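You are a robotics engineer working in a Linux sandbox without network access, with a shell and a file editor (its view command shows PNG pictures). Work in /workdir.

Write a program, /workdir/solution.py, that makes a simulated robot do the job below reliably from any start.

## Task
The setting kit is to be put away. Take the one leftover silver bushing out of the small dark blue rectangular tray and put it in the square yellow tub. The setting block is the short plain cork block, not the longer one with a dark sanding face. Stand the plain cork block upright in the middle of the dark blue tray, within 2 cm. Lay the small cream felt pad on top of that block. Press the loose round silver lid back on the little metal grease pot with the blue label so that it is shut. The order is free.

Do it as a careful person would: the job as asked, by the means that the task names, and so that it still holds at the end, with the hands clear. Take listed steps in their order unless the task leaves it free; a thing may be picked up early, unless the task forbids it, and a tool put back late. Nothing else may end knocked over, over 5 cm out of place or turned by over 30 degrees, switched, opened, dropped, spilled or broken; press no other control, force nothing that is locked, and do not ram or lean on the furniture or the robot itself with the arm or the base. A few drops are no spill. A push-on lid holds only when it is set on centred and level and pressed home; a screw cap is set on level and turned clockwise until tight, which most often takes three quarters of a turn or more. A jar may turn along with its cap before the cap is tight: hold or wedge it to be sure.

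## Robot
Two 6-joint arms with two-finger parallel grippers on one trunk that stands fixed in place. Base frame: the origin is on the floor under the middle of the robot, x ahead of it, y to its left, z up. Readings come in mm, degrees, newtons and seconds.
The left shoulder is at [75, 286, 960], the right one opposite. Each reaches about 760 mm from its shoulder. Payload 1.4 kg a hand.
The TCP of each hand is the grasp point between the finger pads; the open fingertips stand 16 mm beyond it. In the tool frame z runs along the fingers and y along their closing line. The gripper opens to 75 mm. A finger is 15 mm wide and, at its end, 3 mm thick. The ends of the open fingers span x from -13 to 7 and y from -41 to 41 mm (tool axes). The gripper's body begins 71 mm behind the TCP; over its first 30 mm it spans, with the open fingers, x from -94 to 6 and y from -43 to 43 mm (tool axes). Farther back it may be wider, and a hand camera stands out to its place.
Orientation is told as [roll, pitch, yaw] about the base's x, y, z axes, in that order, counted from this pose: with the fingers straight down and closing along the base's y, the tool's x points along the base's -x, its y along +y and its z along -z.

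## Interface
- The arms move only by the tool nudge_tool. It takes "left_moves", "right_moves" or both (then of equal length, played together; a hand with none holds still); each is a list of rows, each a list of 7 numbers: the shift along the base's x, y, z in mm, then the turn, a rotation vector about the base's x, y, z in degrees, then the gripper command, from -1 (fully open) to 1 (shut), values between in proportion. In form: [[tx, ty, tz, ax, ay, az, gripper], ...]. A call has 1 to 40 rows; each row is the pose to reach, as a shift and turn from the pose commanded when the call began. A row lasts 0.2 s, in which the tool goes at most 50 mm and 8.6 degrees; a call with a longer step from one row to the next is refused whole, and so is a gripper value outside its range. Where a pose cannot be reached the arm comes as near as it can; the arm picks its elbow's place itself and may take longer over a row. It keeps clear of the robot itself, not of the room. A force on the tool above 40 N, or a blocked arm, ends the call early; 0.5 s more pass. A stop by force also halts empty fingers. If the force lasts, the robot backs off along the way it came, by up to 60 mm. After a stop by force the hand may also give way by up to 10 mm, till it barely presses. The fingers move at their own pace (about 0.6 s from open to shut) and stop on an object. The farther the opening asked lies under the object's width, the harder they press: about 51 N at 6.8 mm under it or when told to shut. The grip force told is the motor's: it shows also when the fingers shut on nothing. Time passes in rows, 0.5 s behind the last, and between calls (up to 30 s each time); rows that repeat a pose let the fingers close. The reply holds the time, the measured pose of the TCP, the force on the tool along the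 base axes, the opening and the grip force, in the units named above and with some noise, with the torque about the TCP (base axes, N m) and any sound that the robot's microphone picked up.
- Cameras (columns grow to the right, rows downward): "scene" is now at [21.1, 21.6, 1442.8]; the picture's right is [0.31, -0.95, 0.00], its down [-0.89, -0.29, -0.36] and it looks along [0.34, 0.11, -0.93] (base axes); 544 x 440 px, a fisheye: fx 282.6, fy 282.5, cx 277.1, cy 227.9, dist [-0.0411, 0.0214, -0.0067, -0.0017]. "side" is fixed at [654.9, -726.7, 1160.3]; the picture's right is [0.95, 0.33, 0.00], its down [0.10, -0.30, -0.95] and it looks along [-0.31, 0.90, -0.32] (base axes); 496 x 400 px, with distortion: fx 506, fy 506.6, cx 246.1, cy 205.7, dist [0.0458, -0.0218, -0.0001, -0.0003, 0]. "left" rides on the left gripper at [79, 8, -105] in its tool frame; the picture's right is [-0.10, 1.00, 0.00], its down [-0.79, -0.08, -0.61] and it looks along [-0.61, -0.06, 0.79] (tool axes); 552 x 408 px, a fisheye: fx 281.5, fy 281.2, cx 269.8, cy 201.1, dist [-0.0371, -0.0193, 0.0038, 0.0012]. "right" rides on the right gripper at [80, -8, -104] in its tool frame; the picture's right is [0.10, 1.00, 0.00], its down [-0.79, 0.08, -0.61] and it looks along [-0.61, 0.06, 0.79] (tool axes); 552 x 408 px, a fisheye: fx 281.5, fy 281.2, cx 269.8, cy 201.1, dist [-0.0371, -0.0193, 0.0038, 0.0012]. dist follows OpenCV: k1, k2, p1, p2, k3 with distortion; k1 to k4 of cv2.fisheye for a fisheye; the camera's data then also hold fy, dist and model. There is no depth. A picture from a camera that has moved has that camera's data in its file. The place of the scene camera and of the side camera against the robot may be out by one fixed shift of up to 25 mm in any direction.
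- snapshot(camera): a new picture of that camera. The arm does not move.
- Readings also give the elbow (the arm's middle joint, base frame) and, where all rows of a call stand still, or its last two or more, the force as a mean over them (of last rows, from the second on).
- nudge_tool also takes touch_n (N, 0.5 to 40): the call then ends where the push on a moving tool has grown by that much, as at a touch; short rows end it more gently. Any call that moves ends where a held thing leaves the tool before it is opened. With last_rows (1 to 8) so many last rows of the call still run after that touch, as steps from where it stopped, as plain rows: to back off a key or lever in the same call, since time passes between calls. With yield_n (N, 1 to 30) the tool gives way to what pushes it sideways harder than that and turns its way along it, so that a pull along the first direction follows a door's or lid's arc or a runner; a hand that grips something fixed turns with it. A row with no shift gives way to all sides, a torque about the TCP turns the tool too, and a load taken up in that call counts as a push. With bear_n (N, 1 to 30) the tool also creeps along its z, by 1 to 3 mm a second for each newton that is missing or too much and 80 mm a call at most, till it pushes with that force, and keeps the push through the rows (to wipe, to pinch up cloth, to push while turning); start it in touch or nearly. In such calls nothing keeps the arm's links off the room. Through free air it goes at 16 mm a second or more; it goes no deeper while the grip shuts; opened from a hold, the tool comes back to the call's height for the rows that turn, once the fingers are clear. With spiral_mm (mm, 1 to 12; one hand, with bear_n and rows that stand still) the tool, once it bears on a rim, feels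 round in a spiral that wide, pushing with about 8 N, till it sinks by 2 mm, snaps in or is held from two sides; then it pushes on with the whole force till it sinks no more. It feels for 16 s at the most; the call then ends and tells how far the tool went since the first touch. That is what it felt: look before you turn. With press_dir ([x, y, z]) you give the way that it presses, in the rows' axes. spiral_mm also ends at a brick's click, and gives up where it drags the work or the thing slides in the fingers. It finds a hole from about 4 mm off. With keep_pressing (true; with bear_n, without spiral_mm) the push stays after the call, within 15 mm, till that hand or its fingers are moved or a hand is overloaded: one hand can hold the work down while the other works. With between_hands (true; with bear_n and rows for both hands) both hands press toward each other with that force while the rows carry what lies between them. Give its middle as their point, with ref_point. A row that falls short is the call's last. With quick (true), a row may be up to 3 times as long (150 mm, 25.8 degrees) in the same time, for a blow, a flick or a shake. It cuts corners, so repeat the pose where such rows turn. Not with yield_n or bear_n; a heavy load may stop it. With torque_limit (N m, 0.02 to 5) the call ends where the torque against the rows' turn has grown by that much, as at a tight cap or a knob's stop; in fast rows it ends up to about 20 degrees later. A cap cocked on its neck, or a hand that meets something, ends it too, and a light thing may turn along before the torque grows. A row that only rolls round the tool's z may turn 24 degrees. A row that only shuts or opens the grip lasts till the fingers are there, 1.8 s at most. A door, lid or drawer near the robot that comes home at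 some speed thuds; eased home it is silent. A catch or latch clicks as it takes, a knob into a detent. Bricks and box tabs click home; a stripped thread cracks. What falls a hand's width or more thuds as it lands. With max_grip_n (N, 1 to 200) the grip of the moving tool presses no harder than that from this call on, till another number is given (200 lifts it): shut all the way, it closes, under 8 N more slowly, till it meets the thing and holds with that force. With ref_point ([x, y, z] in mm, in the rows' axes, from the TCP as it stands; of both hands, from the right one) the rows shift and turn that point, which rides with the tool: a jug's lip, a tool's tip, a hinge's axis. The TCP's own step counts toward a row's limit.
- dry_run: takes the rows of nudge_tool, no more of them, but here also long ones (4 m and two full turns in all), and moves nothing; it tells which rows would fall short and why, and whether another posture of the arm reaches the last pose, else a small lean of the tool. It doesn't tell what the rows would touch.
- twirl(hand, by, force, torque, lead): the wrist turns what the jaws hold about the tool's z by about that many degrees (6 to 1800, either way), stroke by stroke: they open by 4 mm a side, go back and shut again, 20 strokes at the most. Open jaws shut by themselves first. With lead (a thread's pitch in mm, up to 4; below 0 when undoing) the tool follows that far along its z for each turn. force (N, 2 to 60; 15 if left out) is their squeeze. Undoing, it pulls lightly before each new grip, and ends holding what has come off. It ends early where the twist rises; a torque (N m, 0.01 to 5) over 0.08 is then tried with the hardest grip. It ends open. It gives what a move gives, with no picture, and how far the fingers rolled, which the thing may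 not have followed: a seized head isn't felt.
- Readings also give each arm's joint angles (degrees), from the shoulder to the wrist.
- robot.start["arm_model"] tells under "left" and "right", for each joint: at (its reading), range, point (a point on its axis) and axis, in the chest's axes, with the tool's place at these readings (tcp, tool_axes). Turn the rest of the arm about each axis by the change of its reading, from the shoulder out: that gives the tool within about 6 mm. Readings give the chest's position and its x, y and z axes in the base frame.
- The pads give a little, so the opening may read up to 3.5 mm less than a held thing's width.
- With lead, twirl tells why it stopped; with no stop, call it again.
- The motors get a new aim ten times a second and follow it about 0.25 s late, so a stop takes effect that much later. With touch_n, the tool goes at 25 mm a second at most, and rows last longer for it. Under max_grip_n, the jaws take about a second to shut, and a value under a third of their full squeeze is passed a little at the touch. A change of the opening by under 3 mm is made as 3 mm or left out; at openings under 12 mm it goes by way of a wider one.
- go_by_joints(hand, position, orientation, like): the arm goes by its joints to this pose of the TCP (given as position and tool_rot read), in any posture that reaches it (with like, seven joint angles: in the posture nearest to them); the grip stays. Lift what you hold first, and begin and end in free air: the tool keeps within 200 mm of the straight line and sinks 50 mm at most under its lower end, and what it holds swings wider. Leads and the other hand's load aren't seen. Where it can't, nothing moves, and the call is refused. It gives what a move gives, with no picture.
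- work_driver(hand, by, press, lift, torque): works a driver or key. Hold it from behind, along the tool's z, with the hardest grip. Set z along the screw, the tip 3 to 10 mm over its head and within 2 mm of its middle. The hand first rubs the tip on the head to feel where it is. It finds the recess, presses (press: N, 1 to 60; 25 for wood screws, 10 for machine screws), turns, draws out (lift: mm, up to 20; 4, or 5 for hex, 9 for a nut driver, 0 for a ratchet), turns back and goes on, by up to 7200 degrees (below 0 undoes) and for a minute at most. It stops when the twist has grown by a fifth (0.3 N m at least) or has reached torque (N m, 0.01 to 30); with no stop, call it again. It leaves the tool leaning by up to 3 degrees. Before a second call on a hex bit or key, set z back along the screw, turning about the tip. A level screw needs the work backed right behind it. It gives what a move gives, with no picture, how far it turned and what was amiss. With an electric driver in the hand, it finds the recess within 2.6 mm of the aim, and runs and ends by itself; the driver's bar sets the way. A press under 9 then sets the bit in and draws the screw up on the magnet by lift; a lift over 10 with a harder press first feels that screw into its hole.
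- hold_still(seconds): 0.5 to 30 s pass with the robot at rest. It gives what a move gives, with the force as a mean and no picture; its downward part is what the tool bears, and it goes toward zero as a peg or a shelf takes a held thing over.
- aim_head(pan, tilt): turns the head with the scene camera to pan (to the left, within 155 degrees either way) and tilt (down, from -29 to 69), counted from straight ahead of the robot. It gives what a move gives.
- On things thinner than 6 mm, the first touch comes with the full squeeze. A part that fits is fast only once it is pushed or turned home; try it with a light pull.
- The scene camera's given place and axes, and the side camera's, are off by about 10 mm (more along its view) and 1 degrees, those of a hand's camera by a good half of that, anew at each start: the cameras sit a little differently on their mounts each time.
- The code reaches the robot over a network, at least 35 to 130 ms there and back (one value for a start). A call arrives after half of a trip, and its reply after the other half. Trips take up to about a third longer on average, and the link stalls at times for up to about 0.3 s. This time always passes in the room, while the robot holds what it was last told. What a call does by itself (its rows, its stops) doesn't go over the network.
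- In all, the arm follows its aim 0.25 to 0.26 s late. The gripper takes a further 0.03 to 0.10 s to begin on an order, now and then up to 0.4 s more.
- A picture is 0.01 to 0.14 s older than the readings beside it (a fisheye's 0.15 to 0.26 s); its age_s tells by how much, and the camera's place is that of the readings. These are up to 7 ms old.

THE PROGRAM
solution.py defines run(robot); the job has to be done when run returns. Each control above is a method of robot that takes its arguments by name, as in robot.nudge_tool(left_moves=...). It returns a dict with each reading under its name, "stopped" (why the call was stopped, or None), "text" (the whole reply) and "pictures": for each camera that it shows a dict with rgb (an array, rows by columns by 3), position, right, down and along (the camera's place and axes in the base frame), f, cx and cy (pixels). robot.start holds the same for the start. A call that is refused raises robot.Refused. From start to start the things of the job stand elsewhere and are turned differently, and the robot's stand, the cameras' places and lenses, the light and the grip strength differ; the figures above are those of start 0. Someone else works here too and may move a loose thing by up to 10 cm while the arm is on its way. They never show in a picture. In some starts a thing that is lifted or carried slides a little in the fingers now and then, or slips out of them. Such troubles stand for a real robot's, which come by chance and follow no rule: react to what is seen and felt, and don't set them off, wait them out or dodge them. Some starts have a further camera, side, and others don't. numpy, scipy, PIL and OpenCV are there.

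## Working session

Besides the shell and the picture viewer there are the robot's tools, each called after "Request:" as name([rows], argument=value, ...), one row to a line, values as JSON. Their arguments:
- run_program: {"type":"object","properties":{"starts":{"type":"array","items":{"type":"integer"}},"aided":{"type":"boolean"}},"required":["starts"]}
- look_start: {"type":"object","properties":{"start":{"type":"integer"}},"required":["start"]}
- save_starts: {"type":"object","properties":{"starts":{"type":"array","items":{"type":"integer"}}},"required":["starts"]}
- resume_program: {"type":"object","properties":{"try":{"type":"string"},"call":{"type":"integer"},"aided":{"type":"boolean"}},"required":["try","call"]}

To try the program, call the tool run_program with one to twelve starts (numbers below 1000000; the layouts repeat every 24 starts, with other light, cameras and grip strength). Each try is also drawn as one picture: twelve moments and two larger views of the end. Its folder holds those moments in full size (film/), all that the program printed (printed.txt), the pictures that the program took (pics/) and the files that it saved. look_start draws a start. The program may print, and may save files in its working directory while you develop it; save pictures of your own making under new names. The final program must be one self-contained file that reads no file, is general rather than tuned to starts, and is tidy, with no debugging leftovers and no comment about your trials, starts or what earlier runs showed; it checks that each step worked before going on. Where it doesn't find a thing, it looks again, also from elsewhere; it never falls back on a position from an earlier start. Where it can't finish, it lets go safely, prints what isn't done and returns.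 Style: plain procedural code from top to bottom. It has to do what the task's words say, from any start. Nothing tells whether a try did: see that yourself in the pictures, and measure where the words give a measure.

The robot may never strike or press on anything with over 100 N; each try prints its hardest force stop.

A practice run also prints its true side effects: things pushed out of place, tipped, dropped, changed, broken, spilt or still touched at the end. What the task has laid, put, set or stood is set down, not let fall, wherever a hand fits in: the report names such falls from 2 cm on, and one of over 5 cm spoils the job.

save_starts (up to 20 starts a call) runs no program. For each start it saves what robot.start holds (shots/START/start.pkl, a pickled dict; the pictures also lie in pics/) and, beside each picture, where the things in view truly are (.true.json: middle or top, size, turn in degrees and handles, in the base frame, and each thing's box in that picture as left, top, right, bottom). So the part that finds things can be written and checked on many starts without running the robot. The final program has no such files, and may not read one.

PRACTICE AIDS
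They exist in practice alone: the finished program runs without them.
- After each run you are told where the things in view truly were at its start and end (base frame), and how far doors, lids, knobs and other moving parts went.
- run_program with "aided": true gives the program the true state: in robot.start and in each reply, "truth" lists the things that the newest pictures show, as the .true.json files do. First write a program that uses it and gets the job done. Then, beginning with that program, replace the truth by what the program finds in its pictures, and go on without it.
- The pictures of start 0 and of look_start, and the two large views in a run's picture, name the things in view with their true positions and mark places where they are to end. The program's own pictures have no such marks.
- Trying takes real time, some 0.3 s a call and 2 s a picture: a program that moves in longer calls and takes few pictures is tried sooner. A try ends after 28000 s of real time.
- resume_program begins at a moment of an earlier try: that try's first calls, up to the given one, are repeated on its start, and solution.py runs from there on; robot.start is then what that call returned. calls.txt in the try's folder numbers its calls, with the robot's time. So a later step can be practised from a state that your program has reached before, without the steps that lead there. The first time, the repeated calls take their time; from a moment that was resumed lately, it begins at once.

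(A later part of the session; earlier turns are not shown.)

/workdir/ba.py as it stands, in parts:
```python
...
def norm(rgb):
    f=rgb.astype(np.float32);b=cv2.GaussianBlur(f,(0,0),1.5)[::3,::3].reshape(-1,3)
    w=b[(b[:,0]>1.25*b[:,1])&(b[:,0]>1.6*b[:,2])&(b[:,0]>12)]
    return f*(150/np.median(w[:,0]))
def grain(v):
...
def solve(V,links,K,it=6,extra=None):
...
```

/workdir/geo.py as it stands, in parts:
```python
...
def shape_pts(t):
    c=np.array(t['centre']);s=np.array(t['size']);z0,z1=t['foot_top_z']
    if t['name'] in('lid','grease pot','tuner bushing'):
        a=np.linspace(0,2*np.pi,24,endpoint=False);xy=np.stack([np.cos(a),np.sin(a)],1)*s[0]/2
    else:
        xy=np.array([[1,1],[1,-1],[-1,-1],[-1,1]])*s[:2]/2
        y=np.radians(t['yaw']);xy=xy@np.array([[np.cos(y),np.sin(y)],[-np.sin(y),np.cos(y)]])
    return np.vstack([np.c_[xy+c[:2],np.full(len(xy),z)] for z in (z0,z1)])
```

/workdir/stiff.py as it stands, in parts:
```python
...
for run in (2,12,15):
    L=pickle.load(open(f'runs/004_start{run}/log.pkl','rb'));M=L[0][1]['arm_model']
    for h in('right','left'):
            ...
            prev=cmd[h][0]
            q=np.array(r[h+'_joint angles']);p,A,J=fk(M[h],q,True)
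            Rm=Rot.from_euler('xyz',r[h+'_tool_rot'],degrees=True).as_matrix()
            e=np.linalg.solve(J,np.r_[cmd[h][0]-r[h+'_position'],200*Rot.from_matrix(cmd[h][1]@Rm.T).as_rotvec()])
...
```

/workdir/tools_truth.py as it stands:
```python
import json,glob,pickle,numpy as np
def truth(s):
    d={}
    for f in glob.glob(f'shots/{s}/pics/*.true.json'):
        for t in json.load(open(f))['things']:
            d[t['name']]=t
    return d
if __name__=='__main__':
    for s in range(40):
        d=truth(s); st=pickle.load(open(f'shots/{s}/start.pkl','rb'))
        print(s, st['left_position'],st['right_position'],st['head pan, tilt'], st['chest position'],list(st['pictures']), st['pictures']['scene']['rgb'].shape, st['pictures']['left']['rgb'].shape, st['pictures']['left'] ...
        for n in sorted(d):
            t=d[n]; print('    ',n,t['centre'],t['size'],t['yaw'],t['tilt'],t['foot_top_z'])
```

View /tmp/m.png

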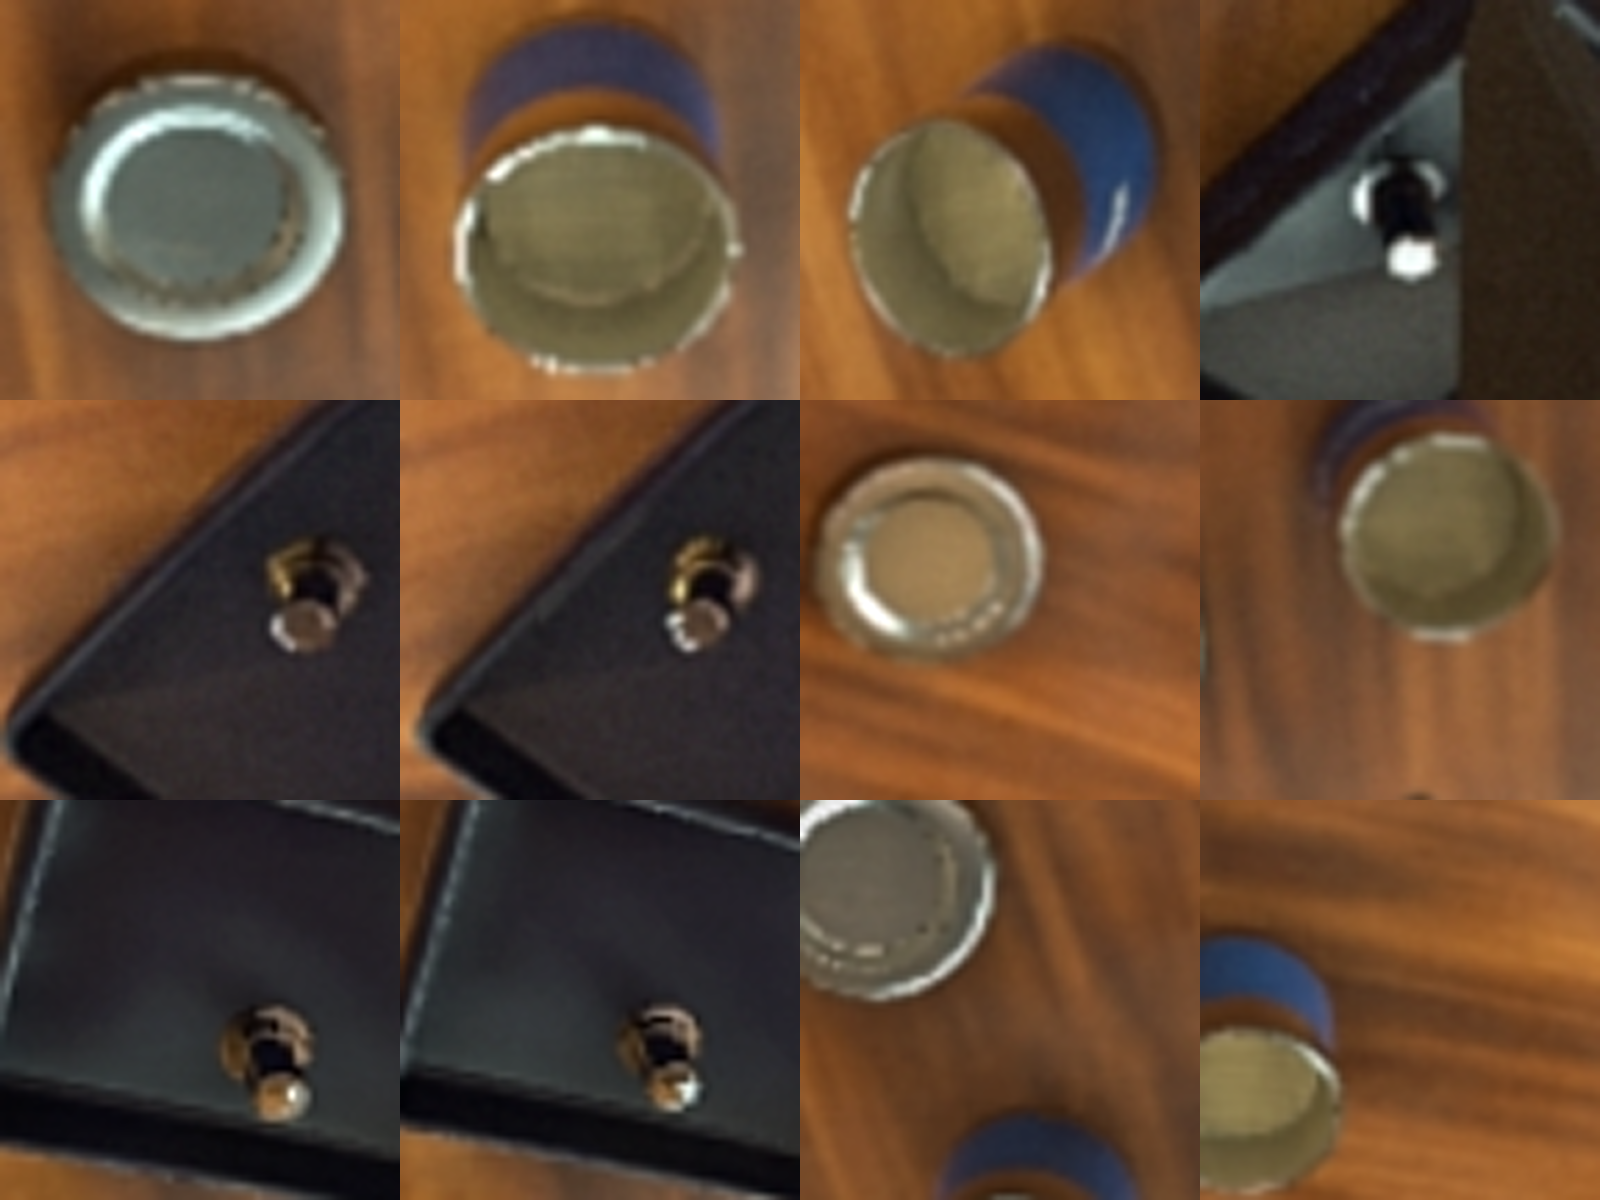

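```bash
mkdir -p /workdir/src; cd /workdir; cat > src/a_geo.py <<'E'
"""Put the setting kit away: lid on the pot, bushing into the tub, block into the tray, pad on the block.

The arms' readings are off by centimetres and degrees, so each hand camera is first calibrated
against its own fingers and against the grain of the bench. Things are found by fitting their
outlines to the pictures. Poses are 4 x 4 matrices in the base frame, in mm.
"""
import cv2
import numpy as np
from scipy.spatial.transform import Rotation

BENCH_Z = 760.0
UP = np.array([0.0, 0.0, 1.0])
FINGERS_DOWN = np.diag([-1.0, 1.0, -1.0])
JOINTS = [0, 1, 3, 4, 5, 6]

# A finger in tool axes, from its tip up: z, x of its front edge, its thickness, the set-back of its inner face.
FINGER = np.array([[16, -4.7, 2.5, 0], [8, -12.3, 4.1, 0], [0, -19.1, 5.4, 0], [-8, -26.8, 7.2, 0.7],
                   [-16, -33.8, 9.3, 1.1], [-26, -43.3, 13.9, 1.8], [-36, -53, 18, 2.4], [-46, -70, 23, 3],
                   [-54, -96, 27, 3], [-71, -96, 29, 3]])
FINGER_BACK = 7.0
FINGERTIP = np.array([1.2, 0.0, 16.0])

# Each thing's length, width, height and corner radius. Its frame lies in the middle of its foot, x along its length.
SIZES = {"tray": (90, 62, 19, 5), "tub": (66, 66, 70, 11), "block": (50, 32, 45, 3), "pad": (63, 39, 4, 1),
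         "sanding block": (71, 41, 26, 3), "pot": (31, 31, 33, 15.5), "lid": (38, 38, 9.5, 19),
         "bushing": (13, 13, 14, 6.5)}
TRAY_FLOOR = 8.0


# ---------------------------------------------------------------- geometry

def frame(position, axes=np.eye(3)):
    pose = np.eye(4)
    pose[:3, :3], pose[:3, 3] = axes, position
    return pose


def turn(axis, degrees):
    return Rotation.from_euler(axis, degrees, degrees=True).as_matrix()


def carried(pose, points):
    return np.asarray(points, float) @ pose[:3, :3].T + pose[:3, 3]


def shifted(pose, shift):
    return frame(pose[:3, 3] + shift, pose[:3, :3])


def stepped(pose, step):
    """The pose turned about its own origin by step[:3] (radians) and shifted by step[3:]."""
    return frame(pose[:3, 3] + step[3:], Rotation.from_rotvec(step[:3]).as_matrix() @ pose[:3, :3])


def step_between(start, goal):
    return np.r_[Rotation.from_matrix(goal[:3, :3] @ start[:3, :3].T).as_rotvec(), goal[:3, 3] - start[:3, 3]]


def yaw_of(pose):
    return np.degrees(np.arctan2(pose[1, 0], pose[0, 0]))


def apart(one, other):
    return np.linalg.norm(one[:2, 3] - other[:2, 3])


def skew(vectors):
    return np.cross(np.eye(3), vectors[:, None, :])


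def ring(length, width, radius, z, count=32):
    """Points round a rectangle with rounded corners, at height z."""
    angle = (np.arange(count) + 0.5) * 2 * np.pi / count
    c, s = np.cos(angle), np.sin(angle)
    return np.c_[np.sign(c) * (length / 2 - radius) + radius * c, np.sign(s) * (width / 2 - radius) + radius * s,
                 np.full(count, float(z))]


def solid(name):
    length, width, height, radius = SIZES[name]
    return np.vstack([ring(length, width, radius, 0), ring(length, width, radius, height)])


def forward(arm, joints):
    """The tool's pose as read at these joint angles, and each joint's turn and shift of it per radian."""
    model, pose, axes, points = arm["model"], frame(arm["chest"]), [], []
    for j in JOINTS:
        axis, point = np.array(model["axis"][j]) / np.linalg.norm(model["axis"][j]), np.array(model["point"][j])
        axes.append(pose[:3, :3] @ axis)
        points.append(carried(pose, point))
        spin = cv2.Rodrigues(axis * np.radians(joints[j] - model["at"][j]))[0]
        pose = pose @ frame(point - spin @ point, spin)
    pose = pose @ frame(model["tcp"], Rotation.from_matrix(np.array(model["tool_axes"]).T).as_matrix())
    return pose, np.c_[axes, np.cross(axes, pose[:3, 3] - points)].T


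def inverse(arm, goal, joints):
    """Joint angles for a pose, from a first guess, and the degrees to spare to the nearest end (below 0: none)."""
    joints, scale = np.array(joints, float), np.array([200, 200, 200, 1, 1, 1])
    for _ in range(25):
        pose, rates = forward(arm, joints)
        miss, rates = step_between(pose, goal) * scale, rates * scale[:, None]
        if np.linalg.norm(miss) < 0.1:
            ends = np.array(arm["model"]["range"])[JOINTS]
            return joints, np.min(np.minimum(joints[JOINTS] - ends[:, 0], ends[:, 1] - joints[JOINTS]))
        change = np.degrees(np.linalg.solve(rates.T @ rates + 25 * np.eye(6), rates.T @ miss))
        joints[JOINTS] += change * min(1, 25 / np.abs(change).max())
    return joints, -99.0


E
cat > src/b_see.py <<'E'
# ---------------------------------------------------------------- pictures

def project(view, points):
    """Pixels of base-frame points in a fisheye view."""
    lens, local = view["lens"], (points - view["pose"][:3, 3]) @ view["pose"][:3, :3]
    off = np.hypot(local[..., 0], local[..., 1]) + 1e-9
    angle = np.arctan2(off, local[..., 2])
    spread = angle * np.polyval([*lens["dist"][::-1], 1], np.minimum(angle, 1.5) ** 2) / off
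    return np.stack([lens["f"] * spread * local[..., 0] + lens["cx"],
                     lens["fy"] * spread * local[..., 1] + lens["cy"]], -1)


def sample(image, pixels):
    flat = np.float32(pixels).reshape(-1, pixels.shape[-2], 2)
    values = cv2.remap(image, flat[..., 0], flat[..., 1], cv2.INTER_LINEAR)
    return values.reshape(pixels.shape[:-1] + image.shape[2:])


def blur(image, sigma):
    return cv2.GaussianBlur(image, (0, 0), sigma)


def view_of(picture):
    """A picture at even exposure, as brightness (0 for the wood), green share and blue share."""
    rgb = blur(np.float32(picture["rgb"]) / 255, 0.6)
    red, green, blue = blur(rgb, 1.5)[::3, ::3].reshape(-1, 3).T
    wood = (red > 1.25 * green) & (red > 1.7 * blue) & (red > 0.05)
    level = np.percentile(green[wood], 60) if wood.sum() > 50 else 0.4
    light = np.where(rgb < 0.04045, rgb / 12.92, ((rgb + 0.055) / 1.055) ** 2.4)
    light *= 0.133 / ((level + 0.055) / 1.055) ** 2.4
    rgb = np.where(light < 0.00313, light * 12.92, 1.055 * light ** (1 / 2.4) - 0.055)
    total = rgb.sum(-1) + 0.16
    colour = np.dstack([np.log(total / 1.42), (rgb[..., 1] - rgb[..., 0]) / total, (rgb[..., 2] - rgb[..., 0]) / total])
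    rows, columns = np.indices(total.shape)
    free = np.hypot(columns - picture["cx"], rows - picture["cy"]) < 0.96 * picture["f"]
    free[:3] = free[-3:] = False
    axes = Rotation.from_matrix(np.array([picture["right"], picture["down"], picture["along"]]).T).as_matrix()
    return {"colour": np.float32(colour), "free": np.float32(free), "pose": frame(picture["position"], axes),
            "lens": {key: picture[key] for key in ("f", "fy", "cx", "cy", "dist")}}


def hide(view, points):
    """Marks what lies behind the convex body with these points as not seen."""
    hull = cv2.convexHull(np.int32(np.round(project(view, points))))
    cv2.fillConvexPoly(view["free"], hull, 0)
    cv2.polylines(view["free"], [hull], True, 0, 7)


def finger_edges(opening, heights):
    """For each finger its outer back edge, inner front edge and outer front edge, in tool axes."""
    front, thick, gap = (np.interp(-heights, -FINGER[:, 0], FINGER[:, i]) for i in (1, 2, 3))
    back = np.full(len(heights), FINGER_BACK)
    return [[np.c_[x, side * (opening / 2 + y), heights] for x, y in ((back, thick), (front, gap), (front, thick))]
            for side in (-1, 1)]


def hide_hand(view, tool, opening):
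    for edges in finger_edges(opening, np.linspace(16, -66, 20)):
        hide(view, carried(tool, np.vstack(edges)))
    view["free"][int(project(view, carried(tool, [-50, 0, -34]))[1]):] = 0


# ---------------------------------------------------------------- outlines of things

def outline(name, pose, eye):
    """Points on the edges of a thing that show from the eye, and the edges' directions there."""
    eye = carried(np.linalg.inv(pose), eye)
    if name == "fingers":
        lines = [line for edges in finger_edges(75, np.arange(14, -32, -2.0)) for line in edges[:2]]
        lines += [np.c_[np.full(5, FINGER_BACK), side * np.linspace(37.9, 39.3, 5), np.full(5, 16)] for side in (-1, 1)]
    elif name == "lid":
        lines = [ring(2 * LID_R, 2 * LID_R, LID_R, LID_Z, 48)]
    elif name in ("pot", "shut pot", "bushing"):
        rings = {"pot": [(POT_R, POT_Z, 180), (LAB_R, LAB_LO, 70), (LAB_R, LAB_HI, 70)],
                 "shut pot": [(LID_R, LID_Z + 26, 180), (LAB_R, LAB_LO, 70)],
                 "bushing": [(BUSH_R, BUSH_Z, 180), (FL_R, FL_Z, 110)]}[name]
        lines = []
        for radius, z, arc in rings:
            angle = np.arctan2(eye[1], eye[0]) + np.radians(np.arange(-arc + 4, arc, 8))
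            lines.append(np.c_[radius * np.cos(angle), radius * np.sin(angle), np.full(len(angle), z)])
    else:
        corners = solid(name)
        rays = corners - eye
        flat = np.float32(100 * rays[:, :2] / np.maximum(-rays[:, 2:], 1))
        order = cv2.convexHull(flat, returnPoints=False)[:, 0]
        loop = corners[np.r_[order, order[0]]]
        along = np.r_[0, np.cumsum(np.linalg.norm(np.diff(flat[np.r_[order, order[0]]], axis=0), axis=1))]
        at = (np.arange(64) + 0.5) / 64 * along[-1]
        points, ahead = (np.stack([np.interp(a, along, axis) for axis in loop.T], 1) for a in (at, at + 0.01))
        return carried(pose, points), (ahead - points) @ pose[:3, :3].T
    return carried(pose, np.vstack(lines)), np.vstack([np.gradient(line, axis=0) for line in lines]) @ pose[:3, :3].T


def edge_pixels(view, name, pose):
    """The outline's points, their pixels, their normals in the picture and the pixels' change per mm."""
    points, directions = outline(name, pose, view["pose"][:3, 3])
    pixels = project(view, points)
    rates = np.stack([project(view, points + axis) - project(view, points - axis) for axis in 0.5 * np.eye(3)], -1)
    along = np.einsum("nij,nj->ni", rates, directions)
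    return points, pixels, along[:, ::-1] * [1, -1] / (np.linalg.norm(along, axis=1, keepdims=True) + 1e-9), rates


def edge_strength(view, pixels, normals, reach):
    change = sample(view["colour"], pixels + reach * normals) - sample(view["colour"], pixels - reach * normals)
    return np.sqrt(change ** 2 @ np.float32([0.12 ** 2, 1, 1]))


def edge_support(view, pixels, normals, reach):
    """The share of the visible outline that lies on an edge, and the share that is visible."""
    free = sample(view["free"], pixels)
    strength = np.clip((edge_strength(view, pixels, normals, reach) - 0.02) / 0.06, 0, 1)
    return (strength * free).sum(-1) / np.maximum(free.sum(-1), 0.35 * free.shape[-1]), free.mean(-1)


def coarse_fit(view, name, pose, shifts, yaws):
    """The best of the poses that these shifts and turns about the upright give."""
    best, best_support = pose, -1
    for yaw in yaws:
        turned = frame(pose[:3, 3], turn("z", yaw) @ pose[:3, :3])
        _, pixels, normals, rates = edge_pixels(view, name, turned)
        moved = pixels + (rates @ shifts.T).transpose(2, 0, 1)
        support = edge_support(view, moved, normals, 1.5)[0] + edge_support(view, moved, normals, 3)[0]
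        if support.max() > best_support:
            best, best_support = shifted(turned, shifts[support.argmax()]), support.max()
    return best


def fine_fit(view, name, pose, spread, reach=5):
    """Draws the outline onto the nearest edges. spread tells how far the pose may turn (degrees) and shift."""
    start, stiffness = pose, 1 / (np.r_[np.radians(spread[:3]), spread[3:]] + 1e-5) ** 2
    for width in (reach, reach, reach * 0.7, 3, 2.5, 2, 2):
        points, pixels, normals, rates = edge_pixels(view, name, pose)
        offsets = np.arange(-width, width + 0.01, 0.25)
        strength = edge_strength(view, pixels + offsets[:, None, None] * normals, normals, 1)
        peak = (strength * (1 - 0.4 * (offsets[:, None] / width) ** 2)).argmax(0)
        near = np.exp(-(offsets[:, None] - offsets[peak]) ** 2 / 1.5) * strength ** 4 + 1e-16
        miss = offsets @ near / near.sum(0)
        weight = np.clip(strength.max(0) / 0.06, 0, 1) ** 2 * sample(view["free"], pixels) / (1 + (3 * miss / width) ** 2)
        across = np.einsum("ni,nij->nj", normals, rates)
        slopes = np.c_[np.cross(points - pose[:3, 3], across), across]
        pose = stepped(pose, np.linalg.solve(slopes.T * weight @ slopes + np.diag(stiffness),
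                                             slopes.T @ (weight * miss) + stiffness * step_between(pose, start)))
    _, pixels, normals, _ = edge_pixels(view, name, pose)
    support, shown = edge_support(view, pixels, normals, 1.5)
    return {"pose": pose, "support": support, "shown": shown, "miss": np.average(np.abs(miss), weights=weight + 1e-9)}


def grid(reach, step, axes=2):
    line = np.arange(-reach, reach + 0.01, step)
    return np.stack(np.meshgrid(line, line, line if axes == 3 else [0.0]), -1).reshape(-1, 3)


LID_R, LID_Z, POT_R, POT_Z, LAB_R, LAB_LO, LAB_HI, BUSH_R, BUSH_Z, FL_R, FL_Z = 17.5, 8.5, 14.5, 33, 15.5, 3, 22, 4, 14, 6.5, 1

E
cat > src/c_cal.py <<'E'
# ---------------------------------------------------------------- where the hands truly are

BENCH = np.float32(np.stack(np.meshgrid(np.arange(220, 820), np.arange(-560, 480), [BENCH_Z], indexing="ij"), -1)[:, :, 0])


def read_pose(reading, hand):
    return frame(reading[hand + "_position"], turn("xyz", reading[hand + "_tool_rot"]) @ FINGERS_DOWN)


def camera_mount(view, tool):
    """The camera's true pose in tool axes, from the open fingers in its picture, and how well they fit."""
    local = dict(view, pose=np.linalg.inv(tool) @ view["pose"])
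    fingers = coarse_fit(local, "fingers", np.eye(4), grid(16, 2, 3), [0])
    fingers = coarse_fit(local, "fingers", fingers, grid(5, 1, 3), [0])
    fit = fine_fit(local, "fingers", fingers, [0.4, 0.4, 0.4, 8, 8, 8])
    return np.linalg.inv(fit["pose"]) @ local["pose"], fit["support"]


def error_terms(arm, joints, tool):
    """How joint offsets, sag and a wrong mount would each turn and shift the camera in this posture."""
    rates = forward(arm, joints)[1]
    lever = (tool @ arm["mount"])[:3, 3] - tool[:3, 3]
    twists = np.vstack([rates[:3], rates[3:] + np.cross(rates[:3].T, lever).T]) * np.radians(1)
    mount = np.kron(np.diag([np.radians(0.4), 2.0]), tool[:3, :3])
    return {"joints": np.array(joints), "twists": twists,
            "terms": np.c_[twists * [0.7, 0.7, 1, 4, 2.5, 2.5], twists * np.abs(rates[5]) / 600, mount,
                           [0, 0, 0, 0, 0, 4]]}


def kinship(one, other):
    """The prior covariance between the camera's errors in two postures."""
    near = np.exp(-np.sum((one["joints"] - other["joints"]) ** 2) / (2 * 35 ** 2))
    shared = one["terms"] @ other["terms"].T + 0.3 ** 2 * near * one["twists"] @ other["twists"].T
    if one is other:
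        shared += 0.12 ** 2 * one["twists"] @ one["twists"].T + np.diag([0.001] * 3 + [0.3] * 3) ** 2
    return shared


def true_pose(arm, joints, tool):
    """Where the tool truly is when it is read at this pose and these joint angles."""
    here = error_terms(arm, joints, tool)
    error = sum((kinship(here, view) @ view["pull"] for view in arm["views"]), np.zeros(6))
    return stepped(tool @ arm["mount"], error) @ np.linalg.inv(arm["mount"])


def bench_pixels(view):
    coarse = np.float32(project(view, BENCH[::4, ::4]))
    return cv2.warpAffine(coarse, np.array([[4.0, 0, 0], [0, 4.0, 0]]), BENCH.shape[1::-1], borderMode=cv2.BORDER_REPLICATE)


def flatten_grain(view):
    """Lays the bare wood of a view out flat, one pixel to the mm, and keeps only its grain."""
    bright, green, blue = cv2.split(blur(view["colour"], 1))
    wood = np.float32((green < -0.07) & (blue < -0.12) & (green - blue < 0.22) & (bright > -0.9)) * view["free"]
    pixels, eye = bench_pixels(view), view["pose"][:3, 3]
    wood = np.float32(sample(cv2.erode(wood, np.ones((5, 5))), pixels) > 0.99)
    wood *= (BENCH[..., 0] - eye[0]) ** 2 + (BENCH[..., 1] - eye[1]) ** 2 < (1.9 * (eye[2] - BENCH_Z)) ** 2
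    bright = sample(view["colour"][..., 0].copy(), pixels) * wood
    fine, broad = (blur(bright, sigma) / (blur(wood, sigma) + 1e-4) for sigma in (1, 5))
    view.update(grain=np.clip(fine - broad, -0.15, 0.15) * wood, wood=wood > 0, laid=view["pose"])


def match_grain(one, other, reach):
    """Patches of grain found in both views: their rays in the first, and weighted cross axes in the second."""
    (rx, ry), hx, hy, rays, crosses = reach, 24, 14, [], []
    shared = cv2.blur(np.float32(one["wood"] & other["wood"]), (2 * hy + 1, 2 * hx + 1))
    for i in range(hx + rx, len(BENCH) - hx - rx, hx):
        for j in range(hy + ry, BENCH.shape[1] - hy - ry, 2 * hy):
            patch = one["grain"][i - hx:i + hx + 1, j - hy:j + hy + 1]
            if shared[i, j] < 0.85 or patch.std() < 0.008:
                continue
            area = other["grain"][i - hx - rx:i + hx + rx + 1, j - hy - ry:j + hy + ry + 1]
            likeness = cv2.matchTemplate(area, patch, cv2.TM_CCOEFF_NORMED)
            u, v = np.unravel_index(likeness.argmax(), likeness.shape)
            if likeness[u, v] < 0.75 or not (2 <= u <= 2 * rx - 2 and 2 <= v <= 2 * ry - 2):
                continue
            rows, steps = likeness[u - 2:u + 3], np.arange(-2, 3)
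            top = rows[:, v - 1:v + 2].argmax(1) + v - 1
            left, middle, right = (rows[steps + 2, top + k] for k in (-1, 0, 1))
            bend = np.maximum(2 * middle - left - right, 1e-4)
            side = (right - left) / (2 * bend)
            crest, course = np.polyfit(steps, middle + bend * side ** 2 / 2, 2), np.polyfit(steps, top + side, 1)
            if crest[0] > -1e-5:
                continue
            ahead, noise = np.clip(-crest[1] / (2 * crest[0]), -2, 2), (1.01 - middle[2]) / 30
            sx, sy = np.sqrt(noise / (-2 * crest[0]) + 0.1), np.sqrt(noise / bend[2] + 0.01)
            ray = BENCH[i, j] + [u + ahead - rx, np.polyval(course, ahead) - ry, 0] - other["laid"][:3, 3]
            cross = np.array([[1 / sx, 0], [-course[0] / sy, 1 / sy]]) @ np.c_[np.eye(2), -ray[:2] / ray[2]]
            rays.append((BENCH[i, j] - one["laid"][:3, 3]) @ one["laid"][:3, :3])
            crosses.append(cross @ other["laid"][:3, :3] * np.linalg.norm(ray))
    return np.array(rays), np.array(crosses)


def adjust(arm):
    """Finds the errors of all the hand's views that best fit the grain matches and the prior."""
    views = arm["views"]
    prior = np.linalg.inv(arm["kinship"])
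    errors = np.concatenate([view["error"] for view in views])
    for tolerance in (16, 8, 4, 2, 2, 2):
        normal, slope = prior.copy(), -prior @ errors
        for (a, b), (rays, crosses) in arm["matches"].items():
            first, second = views[a]["pose"], views[b]["pose"]
            reach = rays @ first[:3, :3].T
            reach *= (BENCH_Z - first[2, 3]) / reach[:, 2:]
            sight = first[:3, 3] + reach - second[:3, 3]
            length = np.linalg.norm(sight, axis=1)[:, None, None]
            across = crosses @ second[:3, :3].T / length
            miss = across @ sight[..., None]
            across -= miss * sight[:, None] / length ** 2
            slide = across @ (np.eye(3) - (reach / reach[:, 2:])[..., None] * UP)
            rates = np.concatenate([-slide @ skew(reach), slide, across @ skew(sight), -across], 2).reshape(-1, 12)
            weight = np.repeat(1 / (3 + 3 * np.sum(miss ** 2, (1, 2)) / tolerance ** 2), 2)
            both = np.r_[6 * a:6 * a + 6, 6 * b:6 * b + 6]
            normal[np.ix_(both, both)] += rates.T * weight @ rates
            slope[both] -= rates.T @ (weight * miss.ravel())
        errors += np.linalg.solve(normal, slope)
        for view, error, pull in zip(views, errors.reshape(-1, 6), (prior @ errors).reshape(-1, 6)):
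            view.update(error=error.copy(), pull=pull, pose=stepped(view["as read"], error))


def register(arm, view, joints, tool):
    """Adds a hand camera's view to the arm's calibration, which gives the view its true pose."""
    views, count = arm["views"], len(arm["views"])
    view.update(error_terms(arm, joints, tool), pose=true_pose(arm, joints, tool) @ arm["mount"])
    view["as read"] = tool @ arm["mount"]
    view["error"] = step_between(view["as read"], view["pose"])
    views.append(view)
    row = np.hstack([kinship(view, other) for other in views])
    arm["kinship"] = np.block([[arm["kinship"], row[:, :-6].T], [row]])
    for reach in ((16, 14), (8, 4)) if count < 6 else ((8, 6),):
        flatten_grain(view)
        overlaps = [np.sum(other["wood"][::4, ::4] & view["wood"][::4, ::4]) for other in views[:-1]]
        ranked = [i for i in np.argsort(overlaps)[::-1] if overlaps[i] > 300]
        for i in {*ranked[:2], *ranked[2::3][:2], *([count - 1] if count - 1 in ranked else [])}:
            if np.abs(step_between(views[i]["laid"], views[i]["pose"]) * [250, 250, 250, 1, 1, 1]).max() > 1.5:
                flatten_grain(views[i])
            rays, crosses = match_grain(views[i], view, reach)
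            if len(rays) > 3:
                arm["matches"][i, count] = rays, crosses
        adjust(arm)


def new_arm(start, hand):
    return {"hand": hand, "model": start["arm_model"][hand], "chest": np.array(start["chest position"]),
            "views": [], "matches": {}, "kinship": np.zeros((0, 0)), "mount": None}


E
cat > mk.sh <<'E'
#!/bin/bash
cd /workdir; cat src/[a-w]_*.py > lib.py
E
chmod +x mk.sh; ./mk.sh
cat > t_cal.py <<'E'
import pickle,sys,time,numpy as np
from lib import *
from tools_truth import truth
np.set_printoptions(precision=2,suppress=True,linewidth=200)
NM={'tray':'bit tray','tub':'parts tub','block':'plain cork block','pad':'felt pad','pot':'grease pot','lid':'lid','bushing':'tuner bushing','sanding block':'sanding block'}
def tpose(T,n):
    t=T[NM[n]];return frame([*t['centre'][:2],t['foot_top_z'][0]],turn('z',t['yaw']+(90 if n=='block' else 0)))
if __name__=='__main__':
  for run in map(int,sys.argv[1:]):
    L=pickle.load(open(f'runs/004_start{run}/log.pkl','rb'));T=truth(run);out={}
    for h in('right','left'):
        arm=new_arm(L[0][1],h);S=[]
        for t,r,_ in L:
            if 'left_position' in r: last=r
            if t==h: S.append((view_of(r['pictures'][h]),last))
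        t0=time.time()
        ms=[camera_mount(v,read_pose(r,h)) for v,r in S[::3]]
        nom=np.linalg.inv(read_pose(S[0][1],h))@S[0][0]['pose']
        st=np.array([step_between(nom,m) for m,_ in ms]);print(run,h,np.median(st,0)*[57,57,57,1,1,1],st.std(0)*[57,57,57,1,1,1],np.array([s for _,s in ms]),(time.time()-t0)/9)
        arm['mount']=stepped(nom,np.median(st,0));t0=time.time();pe=[]
        for v,r in S:
            tool=read_pose(r,h);hide_hand(v,v['pose']@np.linalg.inv(arm['mount']),75)
            pred=true_pose(arm,r[h+'_joint angles'],tool)
            register(arm,v,r[h+'_joint angles'],tool);v['pred']=pred;v['first']=v['pose']@np.linalg.inv(arm['mount'])
        print('  time',(time.time()-t0)/27)
        f=lambda k:np.array([step_between(v[k],v['pose']@np.linalg.inv(arm['mount']))*[57,57,57,1,1,1] for v in arm['views']])
        print('  first-vs-final',*f('first')[[1,2,4,8,16]])
        d=np.array([step_between(v['pred'],v['first'])*[57,57,57,1,1,1] for v in arm['views']]);print('  pred rms',np.sqrt((d[6:]**2).mean(0)),np.abs(d[6:]).max(0))
        for n in('tray','tub','block','pad','pot','lid','bushing'):
            R=[]
            for v in arm['views']:
                p=tpose(T,n);u=edge_pixels(v,n,p)[1]
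                if sample(v['free'],u).mean()<.8 or np.linalg.norm(v['pose'][:3,3]-p[:3,3])>(380 if n!='bushing' else 300): continue
                p2=coarse_fit(v,n,p,grid(12,1.5),[0]);ft=fine_fit(v,n,p2,[0,0,10,10,10,0])
                R.append(np.r_[step_between(p,ft['pose'])[[3,4,2]]*[1,1,57],ft['support'],ft['miss']]);v.setdefault('fits',{})[n]=ft
            if len(R)>1: R=np.array(R);print('  ',n,len(R),np.median(R,0),R.std(0),R[:,3].min())
        for v in arm['views']: v.pop('grain');v.pop('wood')
        out[h]=arm
    pickle.dump(out,open(f'/tmp/cal{run}.pkl','wb'))
E
export OMP_NUM_THREADS=1; (python3 t_cal.py 2 > /tmp/o1 & python3 t_cal.py 15 >/tmp/o2; wait; python3 t_cal.py 12); cat /tmp/o1 /tmp/o2
```

```text
12 right [ 0.11  0.06 -0.08 -1.42 -6.13 10.03] [0.21 0.12 0.07 0.16 0.26 0.33] [0.94 0.94 0.98 0.97 0.99 0.98 0.97 1.   0.99] 0.032087246576944985
  time 0.22958097634492097
  first-vs-final [ 0.17 -0.36 -3.44  4.01  1.43 -1.42] [ 0.07 -0.32 -2.37  4.55  2.29 -4.53] [ 0.34 -0.33 -0.14  4.26 -0.62 -0.41] [ 0.06  0.17 -0.02  0.66 -0.46 -1.79] [-0.04  0.03  0.03  0.32 -0.16 -0.12]
  pred rms [0.15 0.12 0.13 0.45 1.   1.42] [0.36 0.32 0.29 1.06 2.4  4.7 ]
   tray 5 [-11.63   9.07   0.3    0.96   0.4 ] [1.03 1.08 0.46 0.01 0.02] 0.9447603821754456
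   tub 9 [-10.7    6.49   0.6    0.68   0.63] [1.66 2.08 7.55 0.09 0.15] 0.518502414226532
   block 15 [-12.72   4.66  -0.61   0.69   0.46] [0.54 1.53 1.1  0.19 0.08] 0.35917890071868896
   pad 25 [-10.73   5.59  -1.62   0.52   0.59] [1.34 1.83 2.34 0.11 0.17] 0.453125
   pot 4 [-12.28   6.84  -0.94   0.95   0.52] [1.06 0.24 0.51 0.03 0.06] 0.8971637487411499
   bushing 3 [-12.37   4.28  -0.03   0.87   0.26] [0.14 0.18 0.11 0.07 0.03] 0.7947337031364441
12 left [-0.23 -0.02  0.15 -1.91  5.03  2.95] [0.16 0.18 0.18 0.56 0.36 1.16] [0.96 0.99 0.99 0.92 0.96 0.97 0.99 0.98 0.97] 0.031689749823676214
  time 0.18792349320870858
  first-vs-final [ 0.83  0.54  2.94 -3.07  5.12  5.21] [ 0.52  1.05  2.17 -4.4   3.52  2.  ] [ 0.23  0.23  1.18 -2.55  2.23 -1.33] [ 0.15  0.27 -0.02 -1.33  1.3   0.32] [-0.12 -0.05 -0.13  0.11 -0.61 -0.01]
  pred rms [0.16 0.15 0.17 0.92 0.99 0.84] [0.46 0.37 0.4  2.54 1.95 2.92]
   tray 21 [12.92  3.51 -0.28  0.84  0.51] [1.4  2.78 2.39 0.06 0.07] 0.7408578395843506
   block 2 [16.39  8.02 -0.93  0.86  0.42] [0.19 0.55 0.25 0.   0.  ] 0.8511210083961487
   pad 9 [16.05  6.74 -2.41  0.88  0.71] [1.09 0.48 1.67 0.03 0.12] 0.8000301718711853
   pot 15 [14.95  4.82 -0.04  0.92  0.55] [0.65 0.48 0.94 0.05 0.06] 0.8040816187858582
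   lid 12 [13.36  4.92 -0.24  0.97  0.64] [0.52 0.66 0.16 0.11 0.09] 0.6134962439537048
   bushing 15 [12.78  5.39  0.03  0.9   0.43] [2.7  8.61 0.23 0.04 0.06] 0.8177908658981323
2 right [-0.16  0.29  0.13 -2.91  2.94 11.9 ] [0.13 0.08 0.12 0.25 0.35 0.47] [1.   0.99 0.99 0.97 0.99 0.99 0.99 0.97 1.  ] 0.044710238774617515
  time 0.21043555824844926
  first-vs-final [-0.6  -0.68  0.18  3.95 -0.12  0.29] [-0.6  -0.01 -0.33  2.07  1.38 -5.43] [-0.08 -0.1  -0.61  1.6   1.13 -0.02] [-0.05 -0.14  0.    2.18  0.56 -1.36] [ 0.01 -0.03  0.17  0.06 -0.52 -0.19]
  pred rms [0.14 0.18 0.21 0.77 0.84 0.97] [0.35 0.48 0.47 1.4  2.42 2.16]
   tray 20 [-13.39   1.    -0.78   0.97   0.63] [1.84 1.56 1.05 0.05 0.09] 0.8374007940292358
   tub 11 [-12.01  -2.08   7.71   0.78   0.68] [1.19 1.67 7.17 0.13 0.07] 0.5445188879966736
   block 10 [-15.42  -1.86   0.92   0.89   0.46] [0.39 0.99 3.69 0.05 0.15] 0.7771080732345581
   pad 14 [-13.79  -3.19  -3.18   0.51   0.47] [0.34 1.76 0.32 0.04 0.1 ] 0.4661083221435547
   bushing 16 [-14.06  -1.28   0.05   0.92   0.33] [0.45 0.34 0.27 0.16 0.12] 0.314980149269104
2 left [-0.01 -0.13  0.01 -0.26  3.34 -4.95] [0.19 0.13 0.08 0.24 0.37 0.27] [0.97 0.96 0.97 0.95 0.92 0.97 0.95 0.97 0.98] 0.043696456485324435
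  time 0.22697971485279225
  first-vs-final [-0.18 -0.22 -0.6  -1.62  4.46  0.51] [ 0.04  0.16 -0.22 -2.17  4.04 -5.51] [ 0.08 -0.27 -0.12 -0.86  4.35 -1.39] [-0.01  0.08 -0.05 -1.43  1.26 -0.31] [ 0.04  0.06 -0.05 -0.15  0.47  0.08]
  pred rms [0.19 0.12 0.19 0.75 1.07 0.68] [0.71 0.43 0.32 2.23 2.53 1.65]
   tray 11 [-17.37  -6.85  -0.88   0.87   0.58] [0.73 0.79 0.26 0.03 0.16] 0.7983434200286865
   tub 3 [-16.85  -9.63  -1.42   0.62   0.53] [0.04 0.28 0.93 0.06 0.05] 0.5384452939033508
   pot 19 [-15.93  -4.46   0.18   0.89   0.41] [0.33 0.97 0.83 0.06 0.09] 0.7485605478286743
   lid 18 [-16.08  -3.05  -0.01   1.     0.42] [0.41 0.96 0.34 0.01 0.18] 0.9667298197746277
   bushing 3 [-4.43 -8.31 -0.01  0.57  0.34] [3.45 1.43 0.08 0.09 0.04] 0.4826265871524811
15 right [  0.1   -0.14  -0.23 -10.01 -10.22  11.96] [0.11 0.16 0.13 0.22 0.34 0.33] [0.99 0.98 0.99 0.97 0.99 1.   0.98 1.   0.99] 0.04747112592061361
  time 0.21168184280395508
  first-vs-final [-0.07 -0.28 -0.86  1.51  1.4   3.22] [-0.08  0.02 -0.44  0.74  2.33 -1.92] [ 0.22  0.01 -0.27 -0.41  0.89 -0.73] [ 0.15 -0.07  0.28  0.09 -1.15  0.82] [-0.02 -0.06 -0.22  0.59 -0.76  0.2 ]
  pred rms [0.13 0.09 0.28 0.82 1.13 0.37] [0.29 0.33 0.91 2.39 2.67 1.06]
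   tray 17 [13.08  8.5   0.66  0.99  0.52] [1.36 1.2  0.79 0.1  0.05] 0.7110123634338379
   tub 6 [18.13  9.88 -4.72  0.7   0.54] [2.15 1.62 6.25 0.05 0.06] 0.6326848864555359
   block 12 [17.73  7.87 -3.58  0.84  0.42] [3.18 2.59 4.84 0.25 0.1 ] 0.24407851696014404
   pad 23 [15.94  9.05 -4.46  0.53  0.39] [3.47 1.84 2.48 0.19 0.14] 0.30818742513656616
   lid 6 [11.    6.89 -0.05  0.91  0.32] [0.46 0.16 0.05 0.1  0.14] 0.7766337394714355
   bushing 22 [13.64  6.26  0.1   0.97  0.23] [0.24 0.25 0.13 0.09 0.04] 0.7138141393661499
15 left [-0.29  0.24  0.3   5.1  -5.33 -3.7 ] [0.2  0.19 0.09 0.14 0.31 0.79] [0.93 0.95 0.99 0.98 0.98 0.99 0.97 0.99 0.98] 0.04603097173902723
  time 0.26258025345978914
  first-vs-final [-0.29 -0.33 -1.55  4.64  1.29  1.91] [-0.09  0.19 -2.82  2.71  0.83 -4.51] [ 0.08  0.02 -0.64  4.43  0.68 -1.95] [ 0.    0.08 -0.18  3.8  -0.04 -2.3 ] [ 0.   -0.02 -0.14  1.19 -0.93  0.29]
  pred rms [0.22 0.15 0.17 0.74 0.87 0.88] [0.61 0.53 0.36 2.45 1.76 2.1 ]
   tray 11 [-14.26  11.86  -2.39   0.41   0.53] [2.33 2.91 1.72 0.12 0.14] 0.23523461818695068
   pot 16 [-16.59  -8.98   0.22   0.52   0.74] [3.93 1.58 0.62 0.1  0.1 ] 0.34935444593429565
   lid 20 [ 7.63 -2.72 -0.    0.34  0.56] [3.03 7.62 0.04 0.08 0.1 ] 0.30820727348327637
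   bushing 4 [-1.83 -0.14 -0.08  0.46  0.41] [4.91 4.45 0.14 0.09 0.07] 0.42678359150886536
```

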